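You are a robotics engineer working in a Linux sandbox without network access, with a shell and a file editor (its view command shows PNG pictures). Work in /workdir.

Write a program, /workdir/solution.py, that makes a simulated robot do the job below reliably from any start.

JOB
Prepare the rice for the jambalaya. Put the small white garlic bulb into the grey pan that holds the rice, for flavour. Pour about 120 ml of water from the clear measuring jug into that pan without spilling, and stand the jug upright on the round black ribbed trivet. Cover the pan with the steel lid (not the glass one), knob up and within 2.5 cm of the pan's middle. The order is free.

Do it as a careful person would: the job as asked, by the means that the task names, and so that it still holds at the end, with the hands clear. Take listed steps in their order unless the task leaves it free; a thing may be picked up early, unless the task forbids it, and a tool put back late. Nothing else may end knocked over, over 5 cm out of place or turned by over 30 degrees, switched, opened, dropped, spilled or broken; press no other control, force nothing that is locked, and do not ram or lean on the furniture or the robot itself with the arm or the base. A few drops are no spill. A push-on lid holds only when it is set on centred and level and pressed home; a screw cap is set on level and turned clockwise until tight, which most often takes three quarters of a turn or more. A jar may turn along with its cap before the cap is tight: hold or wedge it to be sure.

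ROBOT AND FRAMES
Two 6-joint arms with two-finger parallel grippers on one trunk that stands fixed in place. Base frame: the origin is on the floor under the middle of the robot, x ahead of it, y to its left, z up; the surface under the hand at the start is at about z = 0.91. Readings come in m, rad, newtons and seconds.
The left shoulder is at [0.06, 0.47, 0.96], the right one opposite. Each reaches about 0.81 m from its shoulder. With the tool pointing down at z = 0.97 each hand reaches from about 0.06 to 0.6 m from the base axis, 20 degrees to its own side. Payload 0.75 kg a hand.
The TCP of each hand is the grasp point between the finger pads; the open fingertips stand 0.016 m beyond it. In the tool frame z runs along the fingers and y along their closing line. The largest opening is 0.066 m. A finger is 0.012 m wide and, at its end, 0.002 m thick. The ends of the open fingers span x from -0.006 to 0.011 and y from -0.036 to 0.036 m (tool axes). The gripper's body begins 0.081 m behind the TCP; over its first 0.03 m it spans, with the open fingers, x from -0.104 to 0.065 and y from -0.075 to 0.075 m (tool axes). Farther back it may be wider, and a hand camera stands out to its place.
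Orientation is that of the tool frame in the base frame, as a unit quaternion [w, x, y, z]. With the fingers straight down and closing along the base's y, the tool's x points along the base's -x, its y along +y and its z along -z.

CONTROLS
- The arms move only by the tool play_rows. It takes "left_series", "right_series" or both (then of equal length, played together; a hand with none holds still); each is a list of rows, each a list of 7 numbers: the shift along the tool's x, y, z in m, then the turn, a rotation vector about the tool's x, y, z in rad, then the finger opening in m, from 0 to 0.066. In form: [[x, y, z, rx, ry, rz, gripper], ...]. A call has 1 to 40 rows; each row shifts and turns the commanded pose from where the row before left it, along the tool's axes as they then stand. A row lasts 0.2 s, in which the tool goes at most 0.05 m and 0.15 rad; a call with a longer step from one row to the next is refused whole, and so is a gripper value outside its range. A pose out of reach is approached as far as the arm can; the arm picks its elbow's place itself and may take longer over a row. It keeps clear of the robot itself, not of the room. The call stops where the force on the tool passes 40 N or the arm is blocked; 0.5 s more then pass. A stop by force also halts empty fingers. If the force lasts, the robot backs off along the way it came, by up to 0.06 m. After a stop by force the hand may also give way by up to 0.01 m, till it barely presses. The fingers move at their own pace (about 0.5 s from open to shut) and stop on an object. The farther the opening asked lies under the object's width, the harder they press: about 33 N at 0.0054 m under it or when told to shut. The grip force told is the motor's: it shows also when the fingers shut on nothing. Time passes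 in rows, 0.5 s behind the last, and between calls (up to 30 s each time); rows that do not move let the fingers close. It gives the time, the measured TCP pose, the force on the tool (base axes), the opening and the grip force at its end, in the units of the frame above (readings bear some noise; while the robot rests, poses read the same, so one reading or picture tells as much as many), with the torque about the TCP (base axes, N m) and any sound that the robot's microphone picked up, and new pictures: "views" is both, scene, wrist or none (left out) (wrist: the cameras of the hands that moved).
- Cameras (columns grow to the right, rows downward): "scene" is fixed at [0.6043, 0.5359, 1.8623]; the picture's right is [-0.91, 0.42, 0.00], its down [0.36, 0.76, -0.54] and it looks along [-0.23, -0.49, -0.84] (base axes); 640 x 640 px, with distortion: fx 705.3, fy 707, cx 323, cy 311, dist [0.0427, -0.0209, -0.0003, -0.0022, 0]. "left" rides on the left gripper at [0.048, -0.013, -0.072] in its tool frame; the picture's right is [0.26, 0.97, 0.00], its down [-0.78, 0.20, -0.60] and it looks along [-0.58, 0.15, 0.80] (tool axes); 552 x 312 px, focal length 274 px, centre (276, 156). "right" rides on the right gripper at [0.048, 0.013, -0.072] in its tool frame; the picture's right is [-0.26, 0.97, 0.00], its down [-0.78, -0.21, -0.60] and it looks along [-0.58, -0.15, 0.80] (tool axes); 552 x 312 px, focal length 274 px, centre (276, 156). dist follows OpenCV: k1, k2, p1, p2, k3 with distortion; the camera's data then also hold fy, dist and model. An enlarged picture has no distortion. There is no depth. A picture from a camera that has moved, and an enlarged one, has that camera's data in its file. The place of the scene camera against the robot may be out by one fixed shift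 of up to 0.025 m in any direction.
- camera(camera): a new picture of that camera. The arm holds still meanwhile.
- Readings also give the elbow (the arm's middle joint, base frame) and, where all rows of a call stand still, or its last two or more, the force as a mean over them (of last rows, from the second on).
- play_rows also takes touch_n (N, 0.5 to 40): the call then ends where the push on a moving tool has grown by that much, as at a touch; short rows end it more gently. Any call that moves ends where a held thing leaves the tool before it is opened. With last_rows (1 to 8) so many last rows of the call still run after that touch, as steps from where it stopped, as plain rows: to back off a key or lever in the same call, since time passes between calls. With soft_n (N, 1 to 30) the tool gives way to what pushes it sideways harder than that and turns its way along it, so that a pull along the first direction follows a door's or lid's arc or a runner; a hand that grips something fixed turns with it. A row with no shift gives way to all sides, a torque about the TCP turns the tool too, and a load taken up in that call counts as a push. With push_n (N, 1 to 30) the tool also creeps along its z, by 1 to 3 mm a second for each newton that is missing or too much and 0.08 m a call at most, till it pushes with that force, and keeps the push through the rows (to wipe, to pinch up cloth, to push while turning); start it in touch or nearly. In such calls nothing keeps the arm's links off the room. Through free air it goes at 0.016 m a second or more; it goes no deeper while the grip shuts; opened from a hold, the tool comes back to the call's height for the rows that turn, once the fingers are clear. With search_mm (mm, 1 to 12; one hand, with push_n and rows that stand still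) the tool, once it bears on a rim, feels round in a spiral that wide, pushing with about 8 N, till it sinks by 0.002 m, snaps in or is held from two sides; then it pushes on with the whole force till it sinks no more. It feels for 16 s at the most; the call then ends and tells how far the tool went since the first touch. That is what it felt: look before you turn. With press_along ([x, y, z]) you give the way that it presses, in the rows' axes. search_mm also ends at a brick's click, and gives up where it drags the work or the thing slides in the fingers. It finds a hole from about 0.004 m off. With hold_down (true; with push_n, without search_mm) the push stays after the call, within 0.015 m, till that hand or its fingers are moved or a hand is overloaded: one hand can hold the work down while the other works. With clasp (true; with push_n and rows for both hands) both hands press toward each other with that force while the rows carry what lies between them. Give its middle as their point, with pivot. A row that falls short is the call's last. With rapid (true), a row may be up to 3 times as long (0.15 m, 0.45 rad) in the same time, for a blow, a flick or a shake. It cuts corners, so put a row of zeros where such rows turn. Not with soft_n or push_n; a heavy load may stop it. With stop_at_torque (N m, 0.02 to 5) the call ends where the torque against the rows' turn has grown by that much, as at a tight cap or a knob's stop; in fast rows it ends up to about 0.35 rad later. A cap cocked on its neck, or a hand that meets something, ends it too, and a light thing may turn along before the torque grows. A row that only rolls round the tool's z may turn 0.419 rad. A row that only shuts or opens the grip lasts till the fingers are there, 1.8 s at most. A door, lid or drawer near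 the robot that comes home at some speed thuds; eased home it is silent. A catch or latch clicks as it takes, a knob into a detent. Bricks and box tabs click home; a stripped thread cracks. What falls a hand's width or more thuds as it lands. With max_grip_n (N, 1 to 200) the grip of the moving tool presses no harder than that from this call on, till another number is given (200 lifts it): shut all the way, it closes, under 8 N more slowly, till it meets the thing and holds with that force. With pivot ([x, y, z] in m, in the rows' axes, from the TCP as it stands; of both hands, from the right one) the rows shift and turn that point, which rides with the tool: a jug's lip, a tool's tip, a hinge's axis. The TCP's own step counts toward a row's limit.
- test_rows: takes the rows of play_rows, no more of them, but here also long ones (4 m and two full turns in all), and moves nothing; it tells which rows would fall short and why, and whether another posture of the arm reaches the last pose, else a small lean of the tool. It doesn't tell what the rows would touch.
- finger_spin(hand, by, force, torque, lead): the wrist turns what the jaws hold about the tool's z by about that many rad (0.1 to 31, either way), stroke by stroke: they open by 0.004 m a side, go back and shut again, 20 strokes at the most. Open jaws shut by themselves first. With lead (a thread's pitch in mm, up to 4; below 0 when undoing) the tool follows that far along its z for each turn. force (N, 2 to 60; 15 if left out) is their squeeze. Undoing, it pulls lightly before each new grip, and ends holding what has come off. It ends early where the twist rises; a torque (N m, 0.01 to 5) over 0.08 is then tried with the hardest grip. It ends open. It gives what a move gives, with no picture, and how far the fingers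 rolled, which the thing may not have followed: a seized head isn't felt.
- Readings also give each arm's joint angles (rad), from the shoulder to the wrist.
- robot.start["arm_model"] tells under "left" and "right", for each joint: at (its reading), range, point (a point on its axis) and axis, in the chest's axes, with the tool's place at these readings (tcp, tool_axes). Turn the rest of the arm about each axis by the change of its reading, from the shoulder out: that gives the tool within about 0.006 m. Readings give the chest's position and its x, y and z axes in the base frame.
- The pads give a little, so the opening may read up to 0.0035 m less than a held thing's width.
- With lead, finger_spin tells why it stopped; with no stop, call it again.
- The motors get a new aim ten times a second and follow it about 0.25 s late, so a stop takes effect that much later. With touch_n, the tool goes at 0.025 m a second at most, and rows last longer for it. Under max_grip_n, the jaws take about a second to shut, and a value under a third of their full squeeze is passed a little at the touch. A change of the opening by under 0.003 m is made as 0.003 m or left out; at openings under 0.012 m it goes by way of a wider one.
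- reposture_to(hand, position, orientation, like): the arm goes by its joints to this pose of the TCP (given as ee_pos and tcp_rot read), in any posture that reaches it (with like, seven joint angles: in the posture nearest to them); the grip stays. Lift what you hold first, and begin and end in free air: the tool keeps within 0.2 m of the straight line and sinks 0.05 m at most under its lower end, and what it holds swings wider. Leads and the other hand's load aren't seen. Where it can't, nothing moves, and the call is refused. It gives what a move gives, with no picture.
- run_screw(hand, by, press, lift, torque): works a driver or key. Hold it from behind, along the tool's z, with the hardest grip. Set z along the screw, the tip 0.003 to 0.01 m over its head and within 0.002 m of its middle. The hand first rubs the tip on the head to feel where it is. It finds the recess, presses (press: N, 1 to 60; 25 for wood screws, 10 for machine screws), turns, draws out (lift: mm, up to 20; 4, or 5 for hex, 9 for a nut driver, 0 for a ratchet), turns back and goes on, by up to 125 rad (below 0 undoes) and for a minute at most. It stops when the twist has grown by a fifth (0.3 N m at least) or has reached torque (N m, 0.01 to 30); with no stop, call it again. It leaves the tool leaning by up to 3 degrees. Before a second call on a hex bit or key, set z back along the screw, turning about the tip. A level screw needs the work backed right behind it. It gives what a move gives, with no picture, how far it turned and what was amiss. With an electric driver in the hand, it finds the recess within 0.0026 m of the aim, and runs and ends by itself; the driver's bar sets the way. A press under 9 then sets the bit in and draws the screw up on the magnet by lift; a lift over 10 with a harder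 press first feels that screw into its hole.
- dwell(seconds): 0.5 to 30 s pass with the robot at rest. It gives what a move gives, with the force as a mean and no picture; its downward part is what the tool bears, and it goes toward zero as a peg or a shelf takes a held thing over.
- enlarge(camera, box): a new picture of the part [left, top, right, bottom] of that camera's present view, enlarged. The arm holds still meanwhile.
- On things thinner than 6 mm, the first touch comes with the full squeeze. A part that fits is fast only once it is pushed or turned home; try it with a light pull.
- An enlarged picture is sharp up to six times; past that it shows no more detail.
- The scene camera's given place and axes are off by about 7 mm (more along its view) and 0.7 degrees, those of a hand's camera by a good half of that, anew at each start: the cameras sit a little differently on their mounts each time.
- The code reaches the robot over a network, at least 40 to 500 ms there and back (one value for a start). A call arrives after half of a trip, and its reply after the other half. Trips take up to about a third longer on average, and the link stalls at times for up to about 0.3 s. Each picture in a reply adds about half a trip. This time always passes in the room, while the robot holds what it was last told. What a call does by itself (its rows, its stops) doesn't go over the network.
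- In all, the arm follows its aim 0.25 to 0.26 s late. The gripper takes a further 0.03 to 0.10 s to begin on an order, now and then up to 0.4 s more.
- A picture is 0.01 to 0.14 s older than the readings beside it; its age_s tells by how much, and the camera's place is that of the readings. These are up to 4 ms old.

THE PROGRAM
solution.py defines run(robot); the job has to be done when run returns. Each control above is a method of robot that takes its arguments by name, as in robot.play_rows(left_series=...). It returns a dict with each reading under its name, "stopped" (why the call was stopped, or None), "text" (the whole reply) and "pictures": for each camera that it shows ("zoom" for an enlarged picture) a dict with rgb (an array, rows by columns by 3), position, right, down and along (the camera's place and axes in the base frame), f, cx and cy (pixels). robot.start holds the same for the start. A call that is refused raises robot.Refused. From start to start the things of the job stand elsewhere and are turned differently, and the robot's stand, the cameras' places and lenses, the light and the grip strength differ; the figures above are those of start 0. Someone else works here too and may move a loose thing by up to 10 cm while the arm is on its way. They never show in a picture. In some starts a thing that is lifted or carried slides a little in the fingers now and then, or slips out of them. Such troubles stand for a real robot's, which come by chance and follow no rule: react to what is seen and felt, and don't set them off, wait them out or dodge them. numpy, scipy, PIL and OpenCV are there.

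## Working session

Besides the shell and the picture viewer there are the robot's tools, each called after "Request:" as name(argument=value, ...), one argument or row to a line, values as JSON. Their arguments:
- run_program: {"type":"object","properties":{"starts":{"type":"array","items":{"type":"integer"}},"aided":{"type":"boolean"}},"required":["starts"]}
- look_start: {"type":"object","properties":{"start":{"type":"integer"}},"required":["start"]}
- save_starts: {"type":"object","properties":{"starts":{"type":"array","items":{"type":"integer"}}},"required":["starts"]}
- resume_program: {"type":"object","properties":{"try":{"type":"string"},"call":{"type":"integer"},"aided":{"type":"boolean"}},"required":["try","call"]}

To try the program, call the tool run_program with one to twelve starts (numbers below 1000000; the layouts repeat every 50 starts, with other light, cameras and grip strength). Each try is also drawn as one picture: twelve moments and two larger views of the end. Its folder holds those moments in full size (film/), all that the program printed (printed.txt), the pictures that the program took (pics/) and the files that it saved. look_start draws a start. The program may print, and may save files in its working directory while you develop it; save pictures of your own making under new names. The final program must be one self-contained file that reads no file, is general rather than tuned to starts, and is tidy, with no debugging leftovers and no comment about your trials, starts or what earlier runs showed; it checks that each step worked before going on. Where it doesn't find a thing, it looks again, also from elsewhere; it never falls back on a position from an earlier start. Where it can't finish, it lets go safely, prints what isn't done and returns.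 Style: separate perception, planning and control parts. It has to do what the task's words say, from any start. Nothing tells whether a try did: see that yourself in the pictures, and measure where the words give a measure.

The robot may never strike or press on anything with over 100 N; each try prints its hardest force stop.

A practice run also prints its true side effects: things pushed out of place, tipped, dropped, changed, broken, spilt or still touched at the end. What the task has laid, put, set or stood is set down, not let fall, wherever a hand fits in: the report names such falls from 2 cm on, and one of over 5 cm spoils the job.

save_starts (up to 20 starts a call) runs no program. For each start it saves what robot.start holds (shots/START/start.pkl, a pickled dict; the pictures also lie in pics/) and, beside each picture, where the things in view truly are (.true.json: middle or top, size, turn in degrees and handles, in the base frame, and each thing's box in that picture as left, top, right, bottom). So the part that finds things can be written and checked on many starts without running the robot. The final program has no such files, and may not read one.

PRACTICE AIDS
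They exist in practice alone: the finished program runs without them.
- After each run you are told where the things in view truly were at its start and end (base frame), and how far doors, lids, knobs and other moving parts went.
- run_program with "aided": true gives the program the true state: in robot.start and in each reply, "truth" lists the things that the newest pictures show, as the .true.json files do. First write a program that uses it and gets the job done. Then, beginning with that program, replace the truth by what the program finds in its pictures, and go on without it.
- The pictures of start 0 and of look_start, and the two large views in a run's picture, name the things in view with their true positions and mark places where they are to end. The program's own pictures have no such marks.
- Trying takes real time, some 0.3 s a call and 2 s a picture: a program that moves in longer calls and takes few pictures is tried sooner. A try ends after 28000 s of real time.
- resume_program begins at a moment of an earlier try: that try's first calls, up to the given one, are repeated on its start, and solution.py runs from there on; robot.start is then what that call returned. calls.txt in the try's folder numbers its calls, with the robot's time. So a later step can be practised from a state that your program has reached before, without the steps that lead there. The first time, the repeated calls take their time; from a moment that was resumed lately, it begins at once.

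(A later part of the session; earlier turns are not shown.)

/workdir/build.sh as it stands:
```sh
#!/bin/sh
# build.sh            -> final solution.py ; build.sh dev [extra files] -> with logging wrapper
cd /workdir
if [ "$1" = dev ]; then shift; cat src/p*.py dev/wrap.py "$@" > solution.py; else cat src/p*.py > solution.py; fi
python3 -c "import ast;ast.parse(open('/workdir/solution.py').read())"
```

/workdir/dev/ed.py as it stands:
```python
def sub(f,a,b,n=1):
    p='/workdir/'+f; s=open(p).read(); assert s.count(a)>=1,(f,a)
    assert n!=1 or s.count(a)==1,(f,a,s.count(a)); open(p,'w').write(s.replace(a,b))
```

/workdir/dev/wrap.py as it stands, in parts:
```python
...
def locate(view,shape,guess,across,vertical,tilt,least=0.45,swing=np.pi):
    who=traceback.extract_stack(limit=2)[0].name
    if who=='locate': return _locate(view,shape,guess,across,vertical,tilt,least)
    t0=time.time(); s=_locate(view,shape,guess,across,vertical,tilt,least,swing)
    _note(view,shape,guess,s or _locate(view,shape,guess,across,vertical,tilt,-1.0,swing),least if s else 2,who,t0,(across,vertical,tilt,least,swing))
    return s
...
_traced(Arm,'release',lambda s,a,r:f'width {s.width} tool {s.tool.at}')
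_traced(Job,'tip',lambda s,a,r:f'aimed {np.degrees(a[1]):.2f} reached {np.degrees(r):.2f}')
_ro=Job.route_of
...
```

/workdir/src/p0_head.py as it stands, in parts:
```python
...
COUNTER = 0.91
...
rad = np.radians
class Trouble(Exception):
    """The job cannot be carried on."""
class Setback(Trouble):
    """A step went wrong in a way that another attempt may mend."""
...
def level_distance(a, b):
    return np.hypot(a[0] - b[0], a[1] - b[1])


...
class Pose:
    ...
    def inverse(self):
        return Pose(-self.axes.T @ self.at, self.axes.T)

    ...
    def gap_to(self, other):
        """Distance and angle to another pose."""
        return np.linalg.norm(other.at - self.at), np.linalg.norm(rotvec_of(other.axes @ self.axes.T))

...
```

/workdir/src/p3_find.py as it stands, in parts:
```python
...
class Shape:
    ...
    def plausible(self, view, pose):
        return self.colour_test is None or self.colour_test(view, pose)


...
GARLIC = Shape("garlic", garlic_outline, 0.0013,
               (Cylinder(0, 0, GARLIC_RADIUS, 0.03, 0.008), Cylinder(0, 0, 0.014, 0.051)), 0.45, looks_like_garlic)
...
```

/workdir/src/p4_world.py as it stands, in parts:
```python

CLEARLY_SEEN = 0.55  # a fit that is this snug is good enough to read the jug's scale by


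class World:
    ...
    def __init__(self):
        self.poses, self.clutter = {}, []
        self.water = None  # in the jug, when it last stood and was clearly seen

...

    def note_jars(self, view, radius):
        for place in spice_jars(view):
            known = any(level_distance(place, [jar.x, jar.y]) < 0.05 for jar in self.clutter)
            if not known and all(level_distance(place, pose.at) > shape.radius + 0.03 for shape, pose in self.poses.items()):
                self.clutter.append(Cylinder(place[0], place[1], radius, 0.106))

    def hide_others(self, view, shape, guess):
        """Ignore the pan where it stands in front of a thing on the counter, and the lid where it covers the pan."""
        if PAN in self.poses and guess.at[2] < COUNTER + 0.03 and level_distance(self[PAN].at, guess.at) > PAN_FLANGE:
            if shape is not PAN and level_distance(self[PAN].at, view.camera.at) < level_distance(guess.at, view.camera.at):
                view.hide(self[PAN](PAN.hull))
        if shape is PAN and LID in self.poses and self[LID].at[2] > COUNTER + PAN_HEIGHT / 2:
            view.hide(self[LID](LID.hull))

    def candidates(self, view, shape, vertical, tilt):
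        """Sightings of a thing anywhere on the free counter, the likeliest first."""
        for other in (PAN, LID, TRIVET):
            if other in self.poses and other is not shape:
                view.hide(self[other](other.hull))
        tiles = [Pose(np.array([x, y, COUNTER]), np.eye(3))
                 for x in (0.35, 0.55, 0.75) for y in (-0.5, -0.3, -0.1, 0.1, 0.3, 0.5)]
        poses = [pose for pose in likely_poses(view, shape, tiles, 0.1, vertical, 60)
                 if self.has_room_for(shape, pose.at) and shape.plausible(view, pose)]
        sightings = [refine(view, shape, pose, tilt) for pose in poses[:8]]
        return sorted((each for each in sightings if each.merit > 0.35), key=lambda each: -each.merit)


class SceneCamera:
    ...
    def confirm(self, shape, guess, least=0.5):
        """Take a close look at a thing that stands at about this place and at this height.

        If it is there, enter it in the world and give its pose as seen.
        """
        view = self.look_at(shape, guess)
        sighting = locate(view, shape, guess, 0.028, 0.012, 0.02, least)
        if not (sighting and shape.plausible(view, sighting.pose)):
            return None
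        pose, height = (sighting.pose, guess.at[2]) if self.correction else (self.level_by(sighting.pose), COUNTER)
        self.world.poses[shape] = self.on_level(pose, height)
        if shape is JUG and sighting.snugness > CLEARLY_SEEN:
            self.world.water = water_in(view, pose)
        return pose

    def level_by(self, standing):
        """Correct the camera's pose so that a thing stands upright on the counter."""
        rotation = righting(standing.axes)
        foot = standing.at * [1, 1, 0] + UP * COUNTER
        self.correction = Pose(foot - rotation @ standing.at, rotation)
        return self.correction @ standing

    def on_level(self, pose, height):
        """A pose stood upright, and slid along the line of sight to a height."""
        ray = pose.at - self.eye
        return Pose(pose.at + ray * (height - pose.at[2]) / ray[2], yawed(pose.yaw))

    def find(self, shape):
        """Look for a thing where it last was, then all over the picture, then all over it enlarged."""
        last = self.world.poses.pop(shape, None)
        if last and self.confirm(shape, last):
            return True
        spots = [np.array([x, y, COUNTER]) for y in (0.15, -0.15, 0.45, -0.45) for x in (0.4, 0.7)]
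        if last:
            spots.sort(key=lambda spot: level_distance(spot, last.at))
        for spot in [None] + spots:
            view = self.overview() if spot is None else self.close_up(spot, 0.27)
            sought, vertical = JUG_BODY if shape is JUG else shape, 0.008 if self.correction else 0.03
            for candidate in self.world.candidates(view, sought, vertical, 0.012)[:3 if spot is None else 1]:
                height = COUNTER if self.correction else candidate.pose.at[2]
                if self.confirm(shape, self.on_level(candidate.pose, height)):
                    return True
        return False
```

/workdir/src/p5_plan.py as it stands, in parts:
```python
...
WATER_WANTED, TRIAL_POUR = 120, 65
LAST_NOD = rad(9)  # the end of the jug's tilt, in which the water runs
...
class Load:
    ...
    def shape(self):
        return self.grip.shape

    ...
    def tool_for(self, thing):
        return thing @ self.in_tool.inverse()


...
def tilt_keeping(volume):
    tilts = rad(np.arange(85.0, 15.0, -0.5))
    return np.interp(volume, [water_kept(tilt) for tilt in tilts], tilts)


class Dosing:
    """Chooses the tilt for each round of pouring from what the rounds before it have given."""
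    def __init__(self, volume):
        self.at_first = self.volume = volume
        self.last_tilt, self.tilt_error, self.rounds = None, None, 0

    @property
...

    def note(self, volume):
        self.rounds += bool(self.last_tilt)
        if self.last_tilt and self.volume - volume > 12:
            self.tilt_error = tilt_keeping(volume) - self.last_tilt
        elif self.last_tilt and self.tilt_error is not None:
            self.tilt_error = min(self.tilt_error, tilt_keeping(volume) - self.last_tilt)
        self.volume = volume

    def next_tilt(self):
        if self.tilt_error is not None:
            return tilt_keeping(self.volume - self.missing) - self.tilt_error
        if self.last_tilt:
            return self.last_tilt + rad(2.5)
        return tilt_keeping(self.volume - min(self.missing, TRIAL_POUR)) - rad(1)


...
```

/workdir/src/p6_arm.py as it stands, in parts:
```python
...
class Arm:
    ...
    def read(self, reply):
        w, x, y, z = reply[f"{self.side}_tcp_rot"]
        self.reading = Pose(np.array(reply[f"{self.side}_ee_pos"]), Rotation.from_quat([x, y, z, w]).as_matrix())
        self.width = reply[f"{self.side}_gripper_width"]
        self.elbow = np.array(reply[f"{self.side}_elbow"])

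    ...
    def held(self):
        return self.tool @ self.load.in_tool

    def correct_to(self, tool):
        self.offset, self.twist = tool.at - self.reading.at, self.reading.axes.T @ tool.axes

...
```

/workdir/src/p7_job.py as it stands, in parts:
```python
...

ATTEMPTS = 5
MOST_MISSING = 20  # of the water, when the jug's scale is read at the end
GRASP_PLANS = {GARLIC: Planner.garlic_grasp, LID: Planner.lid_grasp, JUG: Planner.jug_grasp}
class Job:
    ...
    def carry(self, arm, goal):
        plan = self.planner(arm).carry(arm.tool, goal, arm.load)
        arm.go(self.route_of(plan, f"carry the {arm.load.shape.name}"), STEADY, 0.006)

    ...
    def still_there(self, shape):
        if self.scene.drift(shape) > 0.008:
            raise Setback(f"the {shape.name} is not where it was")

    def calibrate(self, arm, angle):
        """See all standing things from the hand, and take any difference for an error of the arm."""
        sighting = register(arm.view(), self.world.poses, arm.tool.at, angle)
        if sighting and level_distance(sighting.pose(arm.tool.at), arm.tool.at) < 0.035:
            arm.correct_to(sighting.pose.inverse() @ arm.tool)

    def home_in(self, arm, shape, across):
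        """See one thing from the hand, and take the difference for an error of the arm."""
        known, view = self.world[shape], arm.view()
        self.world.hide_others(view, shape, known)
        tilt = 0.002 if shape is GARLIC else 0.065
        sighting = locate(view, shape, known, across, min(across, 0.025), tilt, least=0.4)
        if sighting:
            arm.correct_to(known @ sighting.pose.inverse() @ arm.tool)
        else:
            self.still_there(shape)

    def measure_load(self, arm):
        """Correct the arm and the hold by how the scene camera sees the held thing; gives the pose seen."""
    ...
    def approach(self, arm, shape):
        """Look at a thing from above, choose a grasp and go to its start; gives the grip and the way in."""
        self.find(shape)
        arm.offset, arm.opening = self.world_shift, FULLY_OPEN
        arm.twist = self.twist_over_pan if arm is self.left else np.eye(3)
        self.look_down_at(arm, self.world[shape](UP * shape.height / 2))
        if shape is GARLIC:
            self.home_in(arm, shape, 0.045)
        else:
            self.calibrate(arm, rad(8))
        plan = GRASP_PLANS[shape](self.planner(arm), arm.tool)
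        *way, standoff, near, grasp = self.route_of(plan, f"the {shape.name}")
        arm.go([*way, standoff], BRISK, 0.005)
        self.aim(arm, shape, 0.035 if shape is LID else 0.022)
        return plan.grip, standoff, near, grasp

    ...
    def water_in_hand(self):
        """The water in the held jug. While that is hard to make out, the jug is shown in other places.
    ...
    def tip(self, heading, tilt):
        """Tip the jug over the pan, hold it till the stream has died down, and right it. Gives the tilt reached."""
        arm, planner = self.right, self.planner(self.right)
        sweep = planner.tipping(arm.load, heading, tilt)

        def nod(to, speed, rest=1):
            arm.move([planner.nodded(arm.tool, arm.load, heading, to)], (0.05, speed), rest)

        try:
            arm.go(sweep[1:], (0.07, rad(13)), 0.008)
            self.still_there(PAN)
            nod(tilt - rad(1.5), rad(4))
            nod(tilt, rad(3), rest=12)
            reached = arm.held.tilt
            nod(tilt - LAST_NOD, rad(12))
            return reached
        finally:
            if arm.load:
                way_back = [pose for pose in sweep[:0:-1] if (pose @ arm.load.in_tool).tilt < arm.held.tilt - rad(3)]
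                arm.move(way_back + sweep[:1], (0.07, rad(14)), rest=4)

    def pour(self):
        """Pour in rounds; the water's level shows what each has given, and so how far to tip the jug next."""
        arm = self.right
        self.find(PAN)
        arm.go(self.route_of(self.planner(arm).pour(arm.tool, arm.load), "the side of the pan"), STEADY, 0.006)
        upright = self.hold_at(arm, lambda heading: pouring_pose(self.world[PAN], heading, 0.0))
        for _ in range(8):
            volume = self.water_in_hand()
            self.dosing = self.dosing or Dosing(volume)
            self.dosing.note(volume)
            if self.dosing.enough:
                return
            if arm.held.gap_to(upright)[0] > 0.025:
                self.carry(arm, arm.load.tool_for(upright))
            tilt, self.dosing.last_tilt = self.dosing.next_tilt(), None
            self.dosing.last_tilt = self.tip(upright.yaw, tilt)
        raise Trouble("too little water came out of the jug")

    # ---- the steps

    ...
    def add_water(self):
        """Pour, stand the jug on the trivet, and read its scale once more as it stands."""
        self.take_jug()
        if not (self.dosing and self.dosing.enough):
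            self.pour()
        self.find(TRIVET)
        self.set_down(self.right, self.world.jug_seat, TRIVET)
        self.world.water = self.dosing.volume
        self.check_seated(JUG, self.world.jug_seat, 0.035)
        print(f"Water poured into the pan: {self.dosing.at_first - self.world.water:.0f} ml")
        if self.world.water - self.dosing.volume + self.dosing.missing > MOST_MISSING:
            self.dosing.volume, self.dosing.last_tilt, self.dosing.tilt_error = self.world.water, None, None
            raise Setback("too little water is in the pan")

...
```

```bash
cd /workdir && cat dev/ed.py && python3 - <<'E'
exec(open('dev/ed.py').read())
W='src/p4_world.py'; J='src/p7_job.py'
sub(W,'''CLEARLY_SEEN = 0.55  # a fit that is this snug is good enough to read the jug's scale by
''','''CLEARLY_SEEN = 0.55  # a fit that is this snug is good enough to read the jug's scale by
SURELY_GARLIC = 0.58  # other light patches look so much like the garlic that it takes this much support
''')
sub(W,'''        self.poses, self.clutter = {}, []
''','''        self.poses, self.clutter, self.decoys = {}, [], []
''')
sub(W,'''    def note_jars(''','''    def rule_out_garlic(self):
        """Forget the garlic's place, and keep in mind that what the scene camera shows there is something else."""
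        self.decoys.append(self.poses.pop(GARLIC).at)

    def is_decoy(self, shape, place):
        return shape is GARLIC and any(level_distance(decoy, place) < 0.025 for decoy in self.decoys)

    def note_jars(''')
sub(W,'''                 for x in (0.35, 0.55, 0.75) for y in (-0.5, -0.3, -0.1, 0.1, 0.3, 0.5)]
''','''                 for x in (0.35, 0.55, 0.75) for y in (-0.5, -0.3, -0.1, 0.1, 0.3, 0.5)]
''')
sub(W,'''        if not (sighting and shape.plausible(view, sighting.pose)):
            return None
        pose, height = (sighting.pose, guess.at[2]) if self.correction else (self.level_by(sighting.pose), COUNTER)
        self.world.poses[shape] = self.on_level(pose, height)
''','''        if not (sighting and shape.plausible(view, sighting.pose)):
            return None
        pose, height = (sighting.pose, guess.at[2]) if self.correction else (self.level_by(sighting.pose), COUNTER)
        if self.world.is_decoy(shape, self.on_level(pose, height).at):
            return None
        self.world.poses[shape] = self.on_level(pose, height)
''')
sub(W,'''        last = self.world.poses.pop(shape, None)
        if last and self.confirm(shape, last):
''','''        last, least = self.world.poses.pop(shape, None), SURELY_GARLIC if shape is GARLIC else 0.5
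        if last and self.confirm(shape, last, least):
''')
sub(W,'''                if self.confirm(shape, self.on_level(candidate.pose, height)):''','''                if self.confirm(shape, self.on_level(candidate.pose, height), least):''')
sub(J,'''    def home_in(self, arm, shape, across):
        """See one thing from the hand, and take the difference for an error of the arm."""
        known, view = self.world[shape], arm.view()
        self.world.hide_others(view, shape, known)
        tilt = 0.002 if shape is GARLIC else 0.065
        sighting = locate(view, shape, known, across, min(across, 0.025), tilt, least=0.4)
        if sighting:
            arm.correct_to(known @ sighting.pose.inverse() @ arm.tool)
        else:
            self.still_there(shape)
''','''    def home_in(self, arm, shape, across):
        """See one thing from the hand, and take the difference for an error of the arm; tells if it was seen."""
        known, view = self.world[shape], arm.view()
        self.world.hide_others(view, shape, known)
        tilt, least = (0.002, SURELY_GARLIC) if shape is GARLIC else (0.065, 0.4)
        sighting = locate(view, shape, known, across, min(across, 0.025), tilt, least)
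        if sighting:
            arm.correct_to(known @ sighting.pose.inverse() @ arm.tool)
        else:
            self.still_there(shape)
        return bool(sighting)
''')
sub(J,'''        if shape is GARLIC:
            self.home_in(arm, shape, 0.045)
        else:
            self.calibrate(arm, rad(8))
''','''        if shape is not GARLIC:
            self.calibrate(arm, rad(8))
        elif not (self.home_in(arm, shape, 0.045) or self.home_in(arm, shape, 0.07)):
            self.world.rule_out_garlic()
            raise Setback("what looked like the garlic is something else")
''')
sub(J,'''        """Tip the jug over the pan, hold it till the stream has died down, and right it. Gives the tilt reached."""''',
'''        """Tip the jug over the pan, hold it till the stream has died down, and right it. Gives the deepest tool pose."""''')
sub(J,'''            reached = arm.held.tilt
            nod(tilt - LAST_NOD, rad(12))
            return reached
''','''            deepest = arm.tool
            nod(tilt - LAST_NOD, rad(12))
            return deepest
''')
sub(J,'''        for _ in range(8):
            volume = self.water_in_hand()
            self.dosing = self.dosing or Dosing(volume)
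            self.dosing.note(volume)
            if self.dosing.enough:
                return
            if arm.held.gap_to(upright)[0] > 0.025:
                self.carry(arm, arm.load.tool_for(upright))
            tilt, self.dosing.last_tilt = self.dosing.next_tilt(), None
            self.dosing.last_tilt = self.tip(upright.yaw, tilt)
        raise Trouble("too little water came out of the jug")
''','''        volume = self.water_in_hand()
        self.dosing = self.dosing or Dosing(volume)
        self.dosing.note(volume, None)
        while not self.dosing.enough:
            if self.dosing.rounds >= MOST_ROUNDS:
                raise Trouble("too little water came out of the jug")
            if arm.held.gap_to(upright)[0] > 0.025:
                self.carry(arm, arm.load.tool_for(upright))
            hold, deepest = arm.load.in_tool, self.tip(upright.yaw, self.dosing.next_tilt())
            volume = self.water_in_hand()
            self.dosing.note(volume, min((deepest @ hold).tilt, (deepest @ arm.load.in_tool).tilt))
''')
sub(J,'''ATTEMPTS = 5
''','''ATTEMPTS, MOST_ROUNDS = 5, 9
''')
sub(J,'''            self.dosing.volume, self.dosing.last_tilt, self.dosing.tilt_error = self.world.water, None, None
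''','''            self.dosing.start_over(self.world.water)
''')
P='src/p5_plan.py'
sub(P,'''        self.at_first = self.volume = volume
        self.last_tilt, self.tilt_error, self.rounds = None, None, 0
''','''        self.at_first, self.rounds = volume, 0
        self.start_over(volume)

    def start_over(self, volume):
        """Forget what was learnt about the tilt, as that holds for one grip only."""
        self.volume, self.last_tilt, self.tilt_error = volume, None, None
''')
sub(P,'''    def note(self, volume):
        self.rounds += bool(self.last_tilt)
        if self.last_tilt and self.volume - volume > 12:
            self.tilt_error = tilt_keeping(volume) - self.last_tilt
        elif self.last_tilt and self.tilt_error is not None:
            self.tilt_error = min(self.tilt_error, tilt_keeping(volume) - self.last_tilt)
        self.volume = volume
''','''    def note(self, volume, tilt):
        """Enter what the jug holds after a round that went to this tilt."""
        error = tilt_keeping(volume) - tilt
        if self.volume - volume > 12:
            self.tilt_error = error
        elif self.tilt_error is not None:
            self.tilt_error = min(self.tilt_error, error)
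        self.volume, self.last_tilt, self.rounds = volume, tilt, self.rounds + 1
''')
sub(J,'''        self.dosing.note(volume, None)
''','''        self.dosing.start_over(volume)
''')
sub('dev/wrap.py','''f'aimed {np.degrees(a[1]):.2f} reached {np.degrees(r):.2f}')''','''f'aimed {np.degrees(a[1]):.2f} reached {np.degrees((r@s.right.load.in_tool).tilt):.2f}')''')
E
./build.sh dev
```

```text
def sub(f,a,b,n=1):
    p='/workdir/'+f; s=open(p).read(); assert s.count(a)>=1,(f,a)
    assert n!=1 or s.count(a)==1,(f,a,s.count(a)); open(p,'w').write(s.replace(a,b))
```

```bash
cd /workdir && python3 - <<'E'
exec(open('dev/ed.py').read())
J='src/p7_job.py';P='src/p5_plan.py'
sub(J,'''        self.dosing.start_over(volume)
        while''','''        self.dosing.volume = volume
        while''')
sub(P,'''            return self.last_tilt + rad(2.5)
''','''            return self.last_tilt + rad(2.5) * min(self.missing / TRIAL_POUR, 1)
''')
sub(J,'''        """Pour in rounds; the water's level shows what each has given, and so how far to tip the jug next."""
''','''        """Pour in rounds; the water's level shows what each has given, and so how far to tip the jug next.

        A jug that has turned in the fingers is taken to have had the lesser tilt, so as not to pour too much.
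        """
''')
E
./build.sh dev
```

```text
(no output)
```

Request:
run_program(
  starts=[103,120,122,123,124,125,128,129,131,132,133,134],
  aided=true,
)

```text
start 103: the program ran to its end; ended at 484 s after 185 calls; force stops 4, the hardest at 40 N; side effects: none; picture: runs/021_start103/film.png
truly, at the start (base frame, m): garlic bulb middle [0.441, 0.224, 0.936], turned -173.0 degrees; rice pan middle [0.407, 0.037, 0.962], turned 103.0 degrees; measuring jug middle [0.361, -0.228, 0.982], turned 98.0 degrees; trivet top [0.58, -0.305, 0.928], turned -90.0 degrees; steel lid middle [0.685, 0.241, 0.937], turned 23.0 degrees; rice pan rim top [0.407, 0.037, 1.014], turned 103.0 degrees; lid middle [0.44, -0.53, 1.004], turned 90.0 degrees; oregano jar middle [0.44, -0.53, 0.96], turned 90.0 degrees; paprika jar middle [0.41, -0.6, 0.96], turned 90.0 degrees; salt shaker middle [0.43, -0.67, 0.954], turned 90.0 degrees; pepper mill middle [0.38, -0.75, 1.0], turned 90.0 degrees; trivet middle [0.58, -0.305, 0.919], turned -90.0 degrees; hot sauce bottle middle [0.4, -0.85, 1.001], turned 90.0 degrees
truly, at the end (base frame, m): rice pan middle [0.407, 0.037, 0.962], turned 102.0 degrees; measuring jug middle [0.582, -0.291, 1.0], turned 81.0 degrees; steel lid middle [0.407, 0.042, 1.04], turned 1.0 degrees; rice pan rim top [0.407, 0.037, 1.014], turned 102.0 degrees; lid middle [0.41, -0.6, 1.004], turned 90.0 degrees; lid middle [0.44, -0.53, 1.004], turned 90.0 degrees; paprika jar middle [0.41, -0.6, 0.96], turned 90.0 degrees; pepper mill middle [0.38, -0.75, 1.0], turned 90.0 degrees; oregano jar middle [0.44, -0.53, 0.96], turned 90.0 degrees; salt shaker middle [0.43, -0.67, 0.954], turned 90.0 degrees; hot sauce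 bottle middle [0.4, -0.85, 1.001], turned 90.0 degrees; onion middle [0.4, 0.89, 0.949], turned 90.0 degrees
truly, parts that move: heat dial turns from 0 (shut) to 180 (open) degrees: 0 at the start, 0 to 0 on the way, 0 at the end; kitchen timer's dial turns from 0 (shut) to 355 (open) degrees: 0 at the start, 0 to 0 on the way, 0 at the end
Water poured into the pan: 122 ml
Trying again, because the steel lid is not where it was.
Done.

start 120: the program ran to its end; ended at 494 s after 160 calls; force stops 0; side effects: none; picture: runs/021_start120/film.png
truly, at the start (base frame, m): garlic bulb middle [0.4, 0.317, 0.936], turned -166.0 degrees; rice pan middle [0.48, -0.013, 0.962], turned -6.0 degrees; measuring jug middle [0.359, -0.271, 0.982], turned -90.0 degrees; trivet top [0.556, -0.319, 0.928], turned -63.0 degrees; steel lid middle [0.585, 0.281, 0.937], turned 139.0 degrees; rice pan rim top [0.48, -0.013, 1.014], turned -6.0 degrees; lid middle [0.44, -0.53, 1.004], turned 90.0 degrees; lid middle [0.41, -0.6, 1.004], turned 90.0 degrees; oregano jar middle [0.44, -0.53, 0.96], turned 90.0 degrees; paprika jar middle [0.41, -0.6, 0.96], turned 90.0 degrees; salt shaker middle [0.43, -0.67, 0.954], turned 90.0 degrees; pepper mill middle [0.38, -0.75, 1.0], turned 90.0 degrees; trivet middle [0.556, -0.319, 0.919], turned -63.0 degrees
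truly, at the end (base frame, m): rice pan middle [0.48, -0.011, 0.962], turned -9.0 degrees; measuring jug middle [0.571, -0.326, 1.0], turned -48.0 degrees; trivet top [0.556, -0.319, 0.928], turned -63.0 degrees; steel lid middle [0.478, -0.011, 1.039], turned 79.0 degrees; rice pan rim top [0.48, -0.011, 1.014], turned -9.0 degrees; lid middle [0.41, -0.6, 1.004], turned 90.0 degrees; lid middle [0.44, -0.53, 1.004], turned 90.0 degrees; paprika jar middle [0.41, -0.6, 0.96], turned 90.0 degrees; oregano jar middle [0.44, -0.53, 0.96], turned 90.0 degrees; pepper mill middle [0.38, -0.75, 1.0], turned 90.0 degrees; salt shaker middle [0.43, -0.67, 0.954], turned 90.0 degrees; lid middle [0.4, -0.85, 1.087], turned 90.0 degrees; hot sauce bottle middle [0.4, -0.85, 1.001], turned 90.0 degrees
truly, parts that move: kitchen timer's dial turns from 0 (shut) to 355 (open) degrees: 0 at the start, 0 to 0 on the way, 0 at the end
Water poured into the pan: 118 ml
Done.

start 122: the program ran to its end; ended at 527 s after 189 calls; force stops 9, the hardest at 40 N; side effects: garlic bulb was let fall 5 cm into its place; picture: runs/021_start122/film.png
truly, at the start (base frame, m): garlic bulb middle [0.352, 0.228, 0.936], turned -134.0 degrees; rice pan middle [0.515, -0.048, 0.962], turned -94.0 degrees; measuring jug middle [0.362, -0.297, 0.982], turned -177.0 degrees; trivet top [0.59, -0.29, 0.928], turned 90.0 degrees; steel lid middle [0.625, 0.281, 0.937], turned -100.0 degrees; rice pan rim top [0.515, -0.048, 1.014], turned -94.0 degrees; lid middle [0.44, -0.58, 1.004], turned 90.0 degrees; oregano jar middle [0.44, -0.58, 0.96], turned 90.0 degrees; paprika jar middle [0.41, -0.65, 0.96], turned 90.0 degrees; salt shaker middle [0.43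, -0.72, 0.954], turned 90.0 degrees; pepper mill middle [0.38, -0.8, 1.0], turned 90.0 degrees; trivet middle [0.59, -0.29, 0.919], turned 90.0 degrees; onion middle [0.4, 0.84, 0.949], turned 90.0 degrees
truly, at the end (base frame, m): rice pan middle [0.507, -0.048, 0.962], turned -95.0 degrees; measuring jug middle [0.58, -0.287, 1.0], turned 144.0 degrees; trivet top [0.59, -0.29, 0.928], turned 90.0 degrees; steel lid middle [0.508, -0.048, 1.035], turned -173.0 degrees; rice pan rim top [0.507, -0.048, 1.014], turned -95.0 degrees; lid middle [0.41, -0.65, 1.004], turned 90.0 degrees; lid middle [0.44, -0.58, 1.004], turned 90.0 degrees; paprika jar middle [0.41, -0.65, 0.96], turned 90.0 degrees; oregano jar middle [0.44, -0.58, 0.96], turned 90.0 degrees; pepper mill middle [0.38, -0.8, 1.0], turned 90.0 degrees; onion middle [0.4, 0.84, 0.949], turned 90.0 degrees; hot sauce bottle middle [0.4, -0.9, 1.001], turned 90.0 degrees
truly, parts that move: kitchen timer's dial turns from 0 (shut) to 355 (open) degrees: 0 at the start, 0 to 0 on the way, 0 at the end
Trying again, because the left arm did not get through: stopped in row 4 (left hand): the force on the tool passed its limit at 40 N (the readings are from after the stop); the commanded pose is now the measured one.
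Water poured into the pan: 123 ml
Done.

start 123: the program ran to its end; ended at 400 s after 167 calls; force stops 0; side effects: none; picture: runs/021_start123/film.png
truly, at the start (base frame, m): garlic bulb middle [0.453, 0.307, 0.936], turned -67.0 degrees; rice pan middle [0.421, -0.001, 0.962], turned -177.0 degrees; measuring jug middle [0.373, -0.253, 0.982], turned -40.0 degrees; trivet top [0.59, -0.24, 0.928], turned 90.0 degrees; steel lid middle [0.705, 0.221, 0.937], turned 3.0 degrees; rice pan rim top [0.421, -0.001, 1.014], turned -177.0 degrees; lid middle [0.44, -0.53, 1.004], turned 90.0 degrees; lid middle [0.41, -0.6, 1.004], turned 90.0 degrees; oregano jar middle [0.44, -0.53, 0.96], turned 90.0 degrees; paprika jar middle [0.41, -0.6, 0.96], turned 90.0 degrees; salt shaker middle [0.43, -0.67, 0.954], turned 90.0 degrees; pepper mill middle [0.38, -0.75, 1.0], turned 90.0 degrees; hot sauce bottle middle [0.4, -0.85, 1.001], turned 90.0 degrees; trivet middle [0.59, -0.24, 0.919], turned 90.0 degrees
truly, at the end (base frame, m): rice pan middle [0.422, -0.003, 0.962], turned -177.0 degrees; measuring jug middle [0.587, -0.247, 1.0], turned -116.0 degrees; trivet top [0.59, -0.24, 0.928], turned 90.0 degrees; steel lid middle [0.422, -0.005, 1.035], turned -32.0 degrees; rice pan rim top [0.422, -0.003, 1.014], turned -177.0 degrees; lid middle [0.41, -0.6, 1.004], turned 90.0 degrees; lid middle [0.44, -0.53, 1.004], turned 90.0 degrees; paprika jar middle [0.41, -0.6, 0.96], turned 90.0 degrees; pepper mill middle [0.38, -0.75, 1.0], turned 90.0 degrees; oregano jar middle [0.44, -0.53, 0.96], turned 90.0 degrees; salt shaker middle [0.43, -0.67, 0.954], turned 90.0 degrees
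truly, parts that move: heat dial turns from 0 (shut) to 180 (open) degrees: 0 at the start, 0 to 0 on the way, 0 at the end; kitchen timer's dial turns from 0 (shut) to 355 (open) degrees: 0 at the start, 0 to 0 on the way, 0 at the end
Trying again, because the garlic slipped out of the fingers.
Water poured into the pan: 126 ml
Done.

start 124: the program ran to its end; ended at 367 s after 141 calls; force stops 0; side effects: none; picture: runs/021_start124/film.png
truly, at the start (base frame, m): garlic bulb middle [0.39, 0.192, 0.936], turned 160.0 degrees; rice pan middle [0.406, -0.029, 0.962], turned 4.0 degrees; measuring jug middle [0.34, -0.302, 0.982], turned -100.0 degrees; trivet top [0.582, -0.319, 0.928], turned -2.0 degrees; steel lid middle [0.566, 0.294, 0.937], turned 25.0 degrees; rice pan rim top [0.406, -0.029, 1.014], turned 4.0 degrees; lid middle [0.44, -0.58, 1.004], turned 90.0 degrees; lid middle [0.41, -0.65, 1.004], turned 90.0 degrees; oregano jar middle [0.44, -0.58, 0.96], turned 90.0 degrees; paprika jar middle [0.41, -0.65, 0.96], turned 90.0 degrees; salt shaker middle [0.43, -0.72, 0.954], turned 90.0 degrees; pepper mill middle [0.38, -0.8, 1.0], turned 90.0 degrees; trivet middle [0.582, -0.319, 0.919], turned -2.0 degrees; onion middle [0.4, 0.84, 0.949], turned 90.0 degrees
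truly, at the end (base frame, m): rice pan middle [0.406, -0.029, 0.962], turned 3.0 degrees; measuring jug middle [0.582, -0.331, 1.0], turned -106.0 degrees; steel lid middle [0.406, -0.03, 1.035], turned 14.0 degrees; rice pan rim top [0.406, -0.029, 1.014], turned 3.0 degrees; lid middle [0.41, -0.65, 1.004], turned 90.0 degrees; lid middle [0.44, -0.58, 1.004], turned 90.0 degrees; paprika jar middle [0.41, -0.65, 0.96], turned 90.0 degrees; oregano jar middle [0.44, -0.58, 0.96], turned 90.0 degrees; pepper mill middle [0.38, -0.8, 1.0], turned 90.0 degrees; hot sauce bottle middle [0.4, -0.9, 1.001], turned 90.0 degrees
truly, parts that move: kitchen timer's dial turns from 0 (shut) to 355 (open) degrees: 0 at the start, 0 to 0 on the way, 0 at the end
Water poured into the pan: 113 ml
Done.

start 125: the program ran to its end; ended at 427 s after 147 calls; force stops 0; side effects: none; picture: runs/021_start125/film.png
truly, at the start (base frame, m): garlic bulb middle [0.404, 0.242, 0.936], turned -170.0 degrees; rice pan middle [0.449, 0.021, 0.962], turned 6.0 degrees; measuring jug middle [0.433, -0.242, 0.982], turned 109.0 degrees; trivet top [0.625, -0.247, 0.928], turned 179.0 degrees; steel lid middle [0.725, 0.305, 0.937], turned 15.0 degrees; rice pan rim top [0.449, 0.021, 1.014], turned 6.0 degrees; lid middle [0.49, -0.53, 1.004], turned 90.0 degrees; lid middle [0.46, -0.6, 1.004], turned 90.0 degrees; oregano jar middle [0.49, -0.53, 0.96], turned 90.0 degrees; paprika jar middle [0.46, -0.6, 0.96], turned 90.0 degrees; salt shaker middle [0.48, -0.67, 0.954], turned 90.0 degrees; pepper mill middle [0.43, -0.75, 1.0], turned 90.0 degrees; hot sauce bottle middle [0.45, -0.85, 1.001], turned 90.0 degrees
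truly, at the end (base frame, m): rice pan middle [0.449, 0.021, 0.962], turned 6.0 degrees; measuring jug middle [0.616, -0.245, 1.0], turned 155.0 degrees; trivet top [0.625, -0.247, 0.928], turned 179.0 degrees; steel lid middle [0.45, 0.02, 1.035], turned -21.0 degrees; rice pan rim top [0.449, 0.021, 1.014], turned 6.0 degrees; lid middle [0.46, -0.6, 1.004], turned 90.0 degrees; lid middle [0.49, -0.53, 1.004], turned 90.0 degrees; pepper mill middle [0.43, -0.75, 1.0], turned 90.0 degrees; paprika jar middle [0.46, -0.6, 0.96], turned 90.0 degrees; lid middle [0.45, -0.85, 1.087], turned 90.0 degrees; salt shaker middle [0.48, -0.67, 0.954], turned 90.0 degrees; oregano jar middle [0.49, -0.53, 0.96], turned 90.0 degrees; hot sauce bottle middle [0.45, -0.85, 1.001], turned 90.0 degrees
truly, parts that move: heat dial turns from 0 (shut) to 180 (open) degrees: 0 at the start, 0 to 0 on the way, 0 at the end; kitchen timer's dial turns from 0 (shut) to 355 (open) degrees: 0 at the start, 0 to 0 on the way, 0 at the end
Water poured into the pan: 124 ml
Done.

start 128: the program ran to its end; ended at 360 s after 142 calls; force stops 0; side effects: none; picture: runs/021_start128/film.png
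truly, at the start (base frame, m): garlic bulb middle [0.372, 0.314, 0.936], turned -158.0 degrees; rice pan middle [0.437, 0.067, 0.962], turned 21.0 degrees; measuring jug middle [0.39, -0.27, 0.982], turned -103.0 degrees; trivet top [0.625, -0.261, 0.928], turned -90.0 degrees; steel lid middle [0.672, 0.246, 0.937], turned -179.0 degrees; rice pan rim top [0.437, 0.067, 1.014], turned 21.0 degrees; lid middle [0.49, -0.53, 1.004], turned 90.0 degrees; lid middle [0.46, -0.6, 1.004], turned 90.0 degrees; oregano jar middle [0.49, -0.53, 0.96], turned 90.0 degrees; paprika jar middle [0.46, -0.6, 0.96], turned 90.0 degrees; salt shaker middle [0.48, -0.67, 0.954], turned 90.0 degrees; pepper mill middle [0.43, -0.75, 1.0], turned 90.0 degrees; hot sauce bottle middle [0.45, -0.85, 1.001], turned 90.0 degrees
truly, at the end (base frame, m): rice pan middle [0.437, 0.067, 0.962], turned 21.0 degrees; measuring jug middle [0.617, -0.272, 1.0], turned -118.0 degrees; trivet top [0.625, -0.261, 0.928], turned -90.0 degrees; steel lid middle [0.438, 0.069, 1.039], turned 159.0 degrees; rice pan rim top [0.437, 0.067, 1.014], turned 21.0 degrees; lid middle [0.46, -0.6, 1.004], turned 90.0 degrees; pepper mill middle [0.43, -0.75, 1.0], turned 90.0 degrees; paprika jar middle [0.46, -0.6, 0.96], turned 90.0 degrees; salt shaker middle [0.48, -0.67, 0.954], turned 90.0 degrees; hot sauce bottle middle [0.45, -0.85, 1.001], turned 90.0 degrees
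truly, parts that move: heat dial turns from 0 (shut) to 180 (open) degrees: 0 at the start, 0 to 0 on the way, 0 at the end; kitchen timer's dial turns from 0 (shut) to 355 (open) degrees: 0 at the start, 0 to 0 on the way, 0 at the end
Water poured into the pan: 116 ml
Done.

start 129: the program ran to its end; ended at 422 s after 154 calls; force stops 3, the hardest at 40 N; side effects: none; picture: runs/021_start129/film.png
truly, at the start (base frame, m): garlic bulb middle [0.35, 0.091, 0.936], turned -167.0 degrees; rice pan middle [0.502, 0.02, 0.962], turned -4.0 degrees; measuring jug middle [0.356, -0.19, 0.982], turned 163.0 degrees; trivet top [0.59, -0.24, 0.928], turned 90.0 degrees; steel lid middle [0.595, 0.297, 0.937], turned -63.0 degrees; rice pan rim top [0.502, 0.02, 1.014], turned -4.0 degrees; lid middle [0.44, -0.53, 1.004], turned 90.0 degrees; lid middle [0.41, -0.6, 1.004], turned 90.0 degrees; oregano jar middle [0.44, -0.53, 0.96], turned 90.0 degrees; paprika jar middle [0.41, -0.6, 0.96], turned 90.0 degrees; salt shaker middle [0.43, -0.67, 0.954], turned 90.0 degrees; pepper mill middle [0.38, -0.75, 1.0], turned 90.0 degrees; lid middle [0.4, -0.85, 1.087], turned 90.0 degrees; hot sauce bottle middle [0.4, -0.85, 1.001], turned 90.0 degrees; trivet middle [0.59, -0.24, 0.919], turned 90.0 degrees
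truly, at the end (base frame, m): rice pan middle [0.509, 0.01, 0.962], turned -7.0 degrees; measuring jug middle [0.579, -0.229, 1.0], turned 158.0 degrees; trivet top [0.59, -0.24, 0.928], turned 90.0 degrees; steel lid middle [0.509, 0.008, 1.038], turned -127.0 degrees; rice pan rim top [0.509, 0.01, 1.014], turned -7.0 degrees; lid middle [0.41, -0.6, 1.004], turned 90.0 degrees; lid middle [0.44, -0.53, 1.004], turned 90.0 degrees; paprika jar middle [0.41, -0.6, 0.96], turned 90.0 degrees; oregano jar middle [0.44, -0.53, 0.96], turned 90.0 degrees; pepper mill middle [0.38, -0.75, 1.0], turned 90.0 degrees; salt shaker middle [0.43, -0.67, 0.954], turned 90.0 degrees; lid middle [0.4, -0.85, 1.087], turned 90.0 degrees; hot sauce bottle middle [0.4, -0.85, 1.001], turned 90.0 degrees
truly, parts that move: heat dial turns from 0 (shut) to 180 (open) degrees: 0 at the start, 0 to 0 on the way, 0 at the end; kitchen timer's dial turns from 0 (shut) to 355 (open) degrees: 0 at the start, 0 to 0 on the way, 0 at the end
Trying again, because the garlic slipped out of the fingers.
Water poured into the pan: 128 ml
Done.

start 131: the program ran to its end; ended at 503 s after 175 calls; force stops 0; side effects: none; picture: runs/021_start131/film.png
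truly, at the start (base frame, m): garlic bulb middle [0.398, 0.251, 0.936], turned 41.0 degrees; rice pan middle [0.49, -0.055, 0.962], turned -83.0 degrees; measuring jug middle [0.403, -0.297, 0.982], turned -82.0 degrees; trivet top [0.58, -0.291, 0.928], turned -2.0 degrees; steel lid middle [0.695, 0.233, 0.937], turned 46.0 degrees; rice pan rim top [0.49, -0.055, 1.014], turned -83.0 degrees; lid middle [0.44, -0.58, 1.004], turned 90.0 degrees; lid middle [0.41, -0.65, 1.004], turned 90.0 degrees; oregano jar middle [0.44, -0.58, 0.96], turned 90.0 degrees; paprika jar middle [0.41, -0.65, 0.96], turned 90.0 degrees; salt shaker middle [0.43, -0.72, 0.954], turned 90.0 degrees; pepper mill middle [0.38, -0.8, 1.0], turned 90.0 degrees; trivet middle [0.58, -0.291, 0.919], turned -2.0 degrees; onion middle [0.4, 0.84, 0.949], turned 90.0 degrees
truly, at the end (base frame, m): rice pan middle [0.492, -0.052, 0.962], turned -86.0 degrees; measuring jug middle [0.574, -0.299, 1.0], turned -121.0 degrees; trivet top [0.58, -0.291, 0.928], turned -2.0 degrees; steel lid middle [0.495, -0.055, 1.04], turned -2.0 degrees; rice pan rim top [0.492, -0.052, 1.014], turned -86.0 degrees; lid middle [0.41, -0.65, 1.004], turned 90.0 degrees; lid middle [0.44, -0.58, 1.004], turned 90.0 degrees; paprika jar middle [0.41, -0.65, 0.96], turned 90.0 degrees; oregano jar middle [0.44, -0.58, 0.96], turned 90.0 degrees; pepper mill middle [0.38, -0.8, 1.0], turned 90.0 degrees; salt shaker middle [0.43, -0.72, 0.954], turned 90.0 degrees; hot sauce bottle middle [0.4, -0.9, 1.001], turned 90.0 degrees
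truly, parts that move: heat dial turns from 0 (shut) to 180 (open) degrees: 0 at the start, 0 to 0 on the way, 0 at the end; kitchen timer's dial turns from 0 (shut) to 355 (open) degrees: 0 at the start, 0 to 0 on the way, 0 at the end
Water poured into the pan: 127 ml
Done.

start 132: the program ran to its end; ended at 373 s after 146 calls; force stops 2, the hardest at 40 N; side effects: none; picture: runs/021_start132/film.png
truly, at the start (base frame, m): garlic bulb middle [0.37, 0.238, 0.936], turned -131.0 degrees; rice pan middle [0.402, 0.026, 0.962], turned -5.0 degrees; measuring jug middle [0.357, -0.167, 0.982], turned -8.0 degrees; trivet top [0.579, -0.273, 0.928], turned -3.0 degrees; steel lid middle [0.654, 0.348, 0.937], turned 158.0 degrees; rice pan rim top [0.402, 0.026, 1.014], turned -5.0 degrees; lid middle [0.44, -0.53, 1.004], turned 90.0 degrees; lid middle [0.41, -0.6, 1.004], turned 90.0 degrees; oregano jar middle [0.44, -0.53, 0.96], turned 90.0 degrees; paprika jar middle [0.41, -0.6, 0.96], turned 90.0 degrees; salt shaker middle [0.43, -0.67, 0.954], turned 90.0 degrees; pepper mill middle [0.38, -0.75, 1.0], turned 90.0 degrees; trivet middle [0.579, -0.273, 0.919], turned -3.0 degrees; hot sauce bottle middle [0.4, -0.85, 1.001], turned 90.0 degrees
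truly, at the end (base frame, m): rice pan middle [0.402, 0.026, 0.962], turned -5.0 degrees; measuring jug middle [0.577, -0.288, 1.0], turned -108.0 degrees; trivet top [0.579, -0.273, 0.928], turned -3.0 degrees; steel lid middle [0.401, 0.029, 1.039], turned 109.0 degrees; rice pan rim top [0.402, 0.026, 1.014], turned -5.0 degrees; lid middle [0.41, -0.6, 1.004], turned 90.0 degrees; lid middle [0.44, -0.53, 1.004], turned 90.0 degrees; paprika jar middle [0.41, -0.6, 0.96], turned 90.0 degrees; pepper mill middle [0.38, -0.75, 1.0], turned 90.0 degrees; oregano jar middle [0.44, -0.53, 0.96], turned 90.0 degrees; salt shaker middle [0.43, -0.67, 0.954], turned 90.0 degrees; hot sauce bottle middle [0.4, -0.85, 1.001], turned 90.0 degrees; onion middle [0.4, 0.89, 0.949], turned 90.0 degrees
truly, parts that move: heat dial turns from 0 (shut) to 180 (open) degrees: 0 at the start, 0 to 0 on the way, 0 at the end; kitchen timer's dial turns from 0 (shut) to 355 (open) degrees: 0 at the start, 0 to 0 on the way, 0 at the end
Water poured into the pan: 119 ml
Done.

start 133: the program ran to its end; ended at 425 s after 160 calls; force stops 5, the hardest at 40 N; side effects: none; picture: runs/021_start133/film.png
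truly, at the start (base frame, m): garlic bulb middle [0.432, 0.201, 0.936], turned -161.0 degrees; rice pan middle [0.4, -0.028, 0.962], turned 87.0 degrees; measuring jug middle [0.392, -0.275, 0.982], turned -70.0 degrees; trivet top [0.59, -0.24, 0.928], turned 90.0 degrees; steel lid middle [0.606, 0.242, 0.937], turned 102.0 degrees; rice pan rim top [0.4, -0.028, 1.014], turned 87.0 degrees; lid middle [0.44, -0.53, 1.004], turned 90.0 degrees; lid middle [0.41, -0.6, 1.004], turned 90.0 degrees; oregano jar middle [0.44, -0.53, 0.96], turned 90.0 degrees; paprika jar middle [0.41, -0.6, 0.96], turned 90.0 degrees; pepper mill middle [0.38, -0.75, 1.0], turned 90.0 degrees; hot sauce bottle middle [0.4, -0.85, 1.001], turned 90.0 degrees; trivet middle [0.59, -0.24, 0.919], turned 90.0 degrees
truly, at the end (base frame, m): rice pan middle [0.4, -0.027, 0.962], turned 87.0 degrees; measuring jug middle [0.582, -0.252, 1.0], turned -131.0 degrees; trivet top [0.59, -0.24, 0.928], turned 90.0 degrees; steel lid middle [0.401, -0.027, 1.035], turned 68.0 degrees; rice pan rim top [0.4, -0.027, 1.014], turned 87.0 degrees; lid middle [0.41, -0.6, 1.004], turned 90.0 degrees; paprika jar middle [0.41, -0.6, 0.96], turned 90.0 degrees; pepper mill middle [0.38, -0.75, 1.0], turned 90.0 degrees; salt shaker middle [0.43, -0.67, 0.954], turned 90.0 degrees; lid middle [0.4, -0.85, 1.087], turned 90.0 degrees; hot sauce bottle middle [0.4, -0.85, 1.001], turned 90.0 degrees; onion middle [0.4, 0.89, 0.949], turned 90.0 degrees
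truly, parts that move: heat dial turns from 0 (shut) to 180 (open) degrees: 0 at the start, 0 to 0 on the way, 0 at the end; kitchen timer's dial turns from 0 (shut) to 355 (open) degrees: 0 at the start, 0 to 0 on the way, 0 at the end
Water poured into the pan: 118 ml
Done.

start 134: the program ran to its end; ended at 479 s after 172 calls; force stops 0; side effects: none; picture: runs/021_start134/film.png
truly, at the start (base frame, m): garlic bulb middle [0.468, 0.205, 0.936], turned -67.0 degrees; rice pan middle [0.542, 0.002, 0.962], turned 164.0 degrees; measuring jug middle [0.359, -0.277, 0.982], turned -90.0 degrees; trivet top [0.557, -0.317, 0.928], turned 98.0 degrees; steel lid middle [0.669, 0.279, 0.937], turned -156.0 degrees; rice pan rim top [0.542, 0.002, 1.014], turned 164.0 degrees; lid middle [0.44, -0.53, 1.004], turned 90.0 degrees; lid middle [0.41, -0.6, 1.004], turned 90.0 degrees; oregano jar middle [0.44, -0.53, 0.96], turned 90.0 degrees; paprika jar middle [0.41, -0.6, 0.96], turned 90.0 degrees; salt shaker middle [0.43, -0.67, 0.954], turned 90.0 degrees; pepper mill middle [0.38, -0.75, 1.0], turned 90.0 degrees; trivet middle [0.557, -0.317, 0.919], turned 98.0 degrees; lid middle [0.4, -0.85, 1.087], turned 90.0 degrees; hot sauce bottle middle [0.4, -0.85, 1.001], turned 90.0 degrees
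truly, at the end (base frame, m): rice pan middle [0.545, 0.0, 0.962], turned 164.0 degrees; measuring jug middle [0.553, -0.323, 1.0], turned -109.0 degrees; steel lid middle [0.547, -0.003, 1.039], turned 154.0 degrees; rice pan rim top [0.545, 0.0, 1.014], turned 164.0 degrees; lid middle [0.41, -0.6, 1.004], turned 90.0 degrees; lid middle [0.44, -0.53, 1.004], turned 90.0 degrees; paprika jar middle [0.41, -0.6, 0.96], turned 90.0 degrees; oregano jar middle [0.44, -0.53, 0.96], turned 90.0 degrees; pepper mill middle [0.38, -0.75, 1.0], turned 90.0 degrees; salt shaker middle [0.43, -0.67, 0.954], turned 90.0 degrees; lid middle [0.4, -0.85, 1.087], turned 90.0 degrees; hot sauce bottle middle [0.4, -0.85, 1.001], turned 90.0 degrees
truly, parts that move: heat dial turns from 0 (shut) to 180 (open) degrees: 0 at the start, 0 to 0 on the way, 0 at the end; kitchen timer's dial turns from 0 (shut) to 355 (open) degrees: 0 at the start, 0 to 0 on the way, 0 at the end
Water poured into the pan: 123 ml
Done.
```

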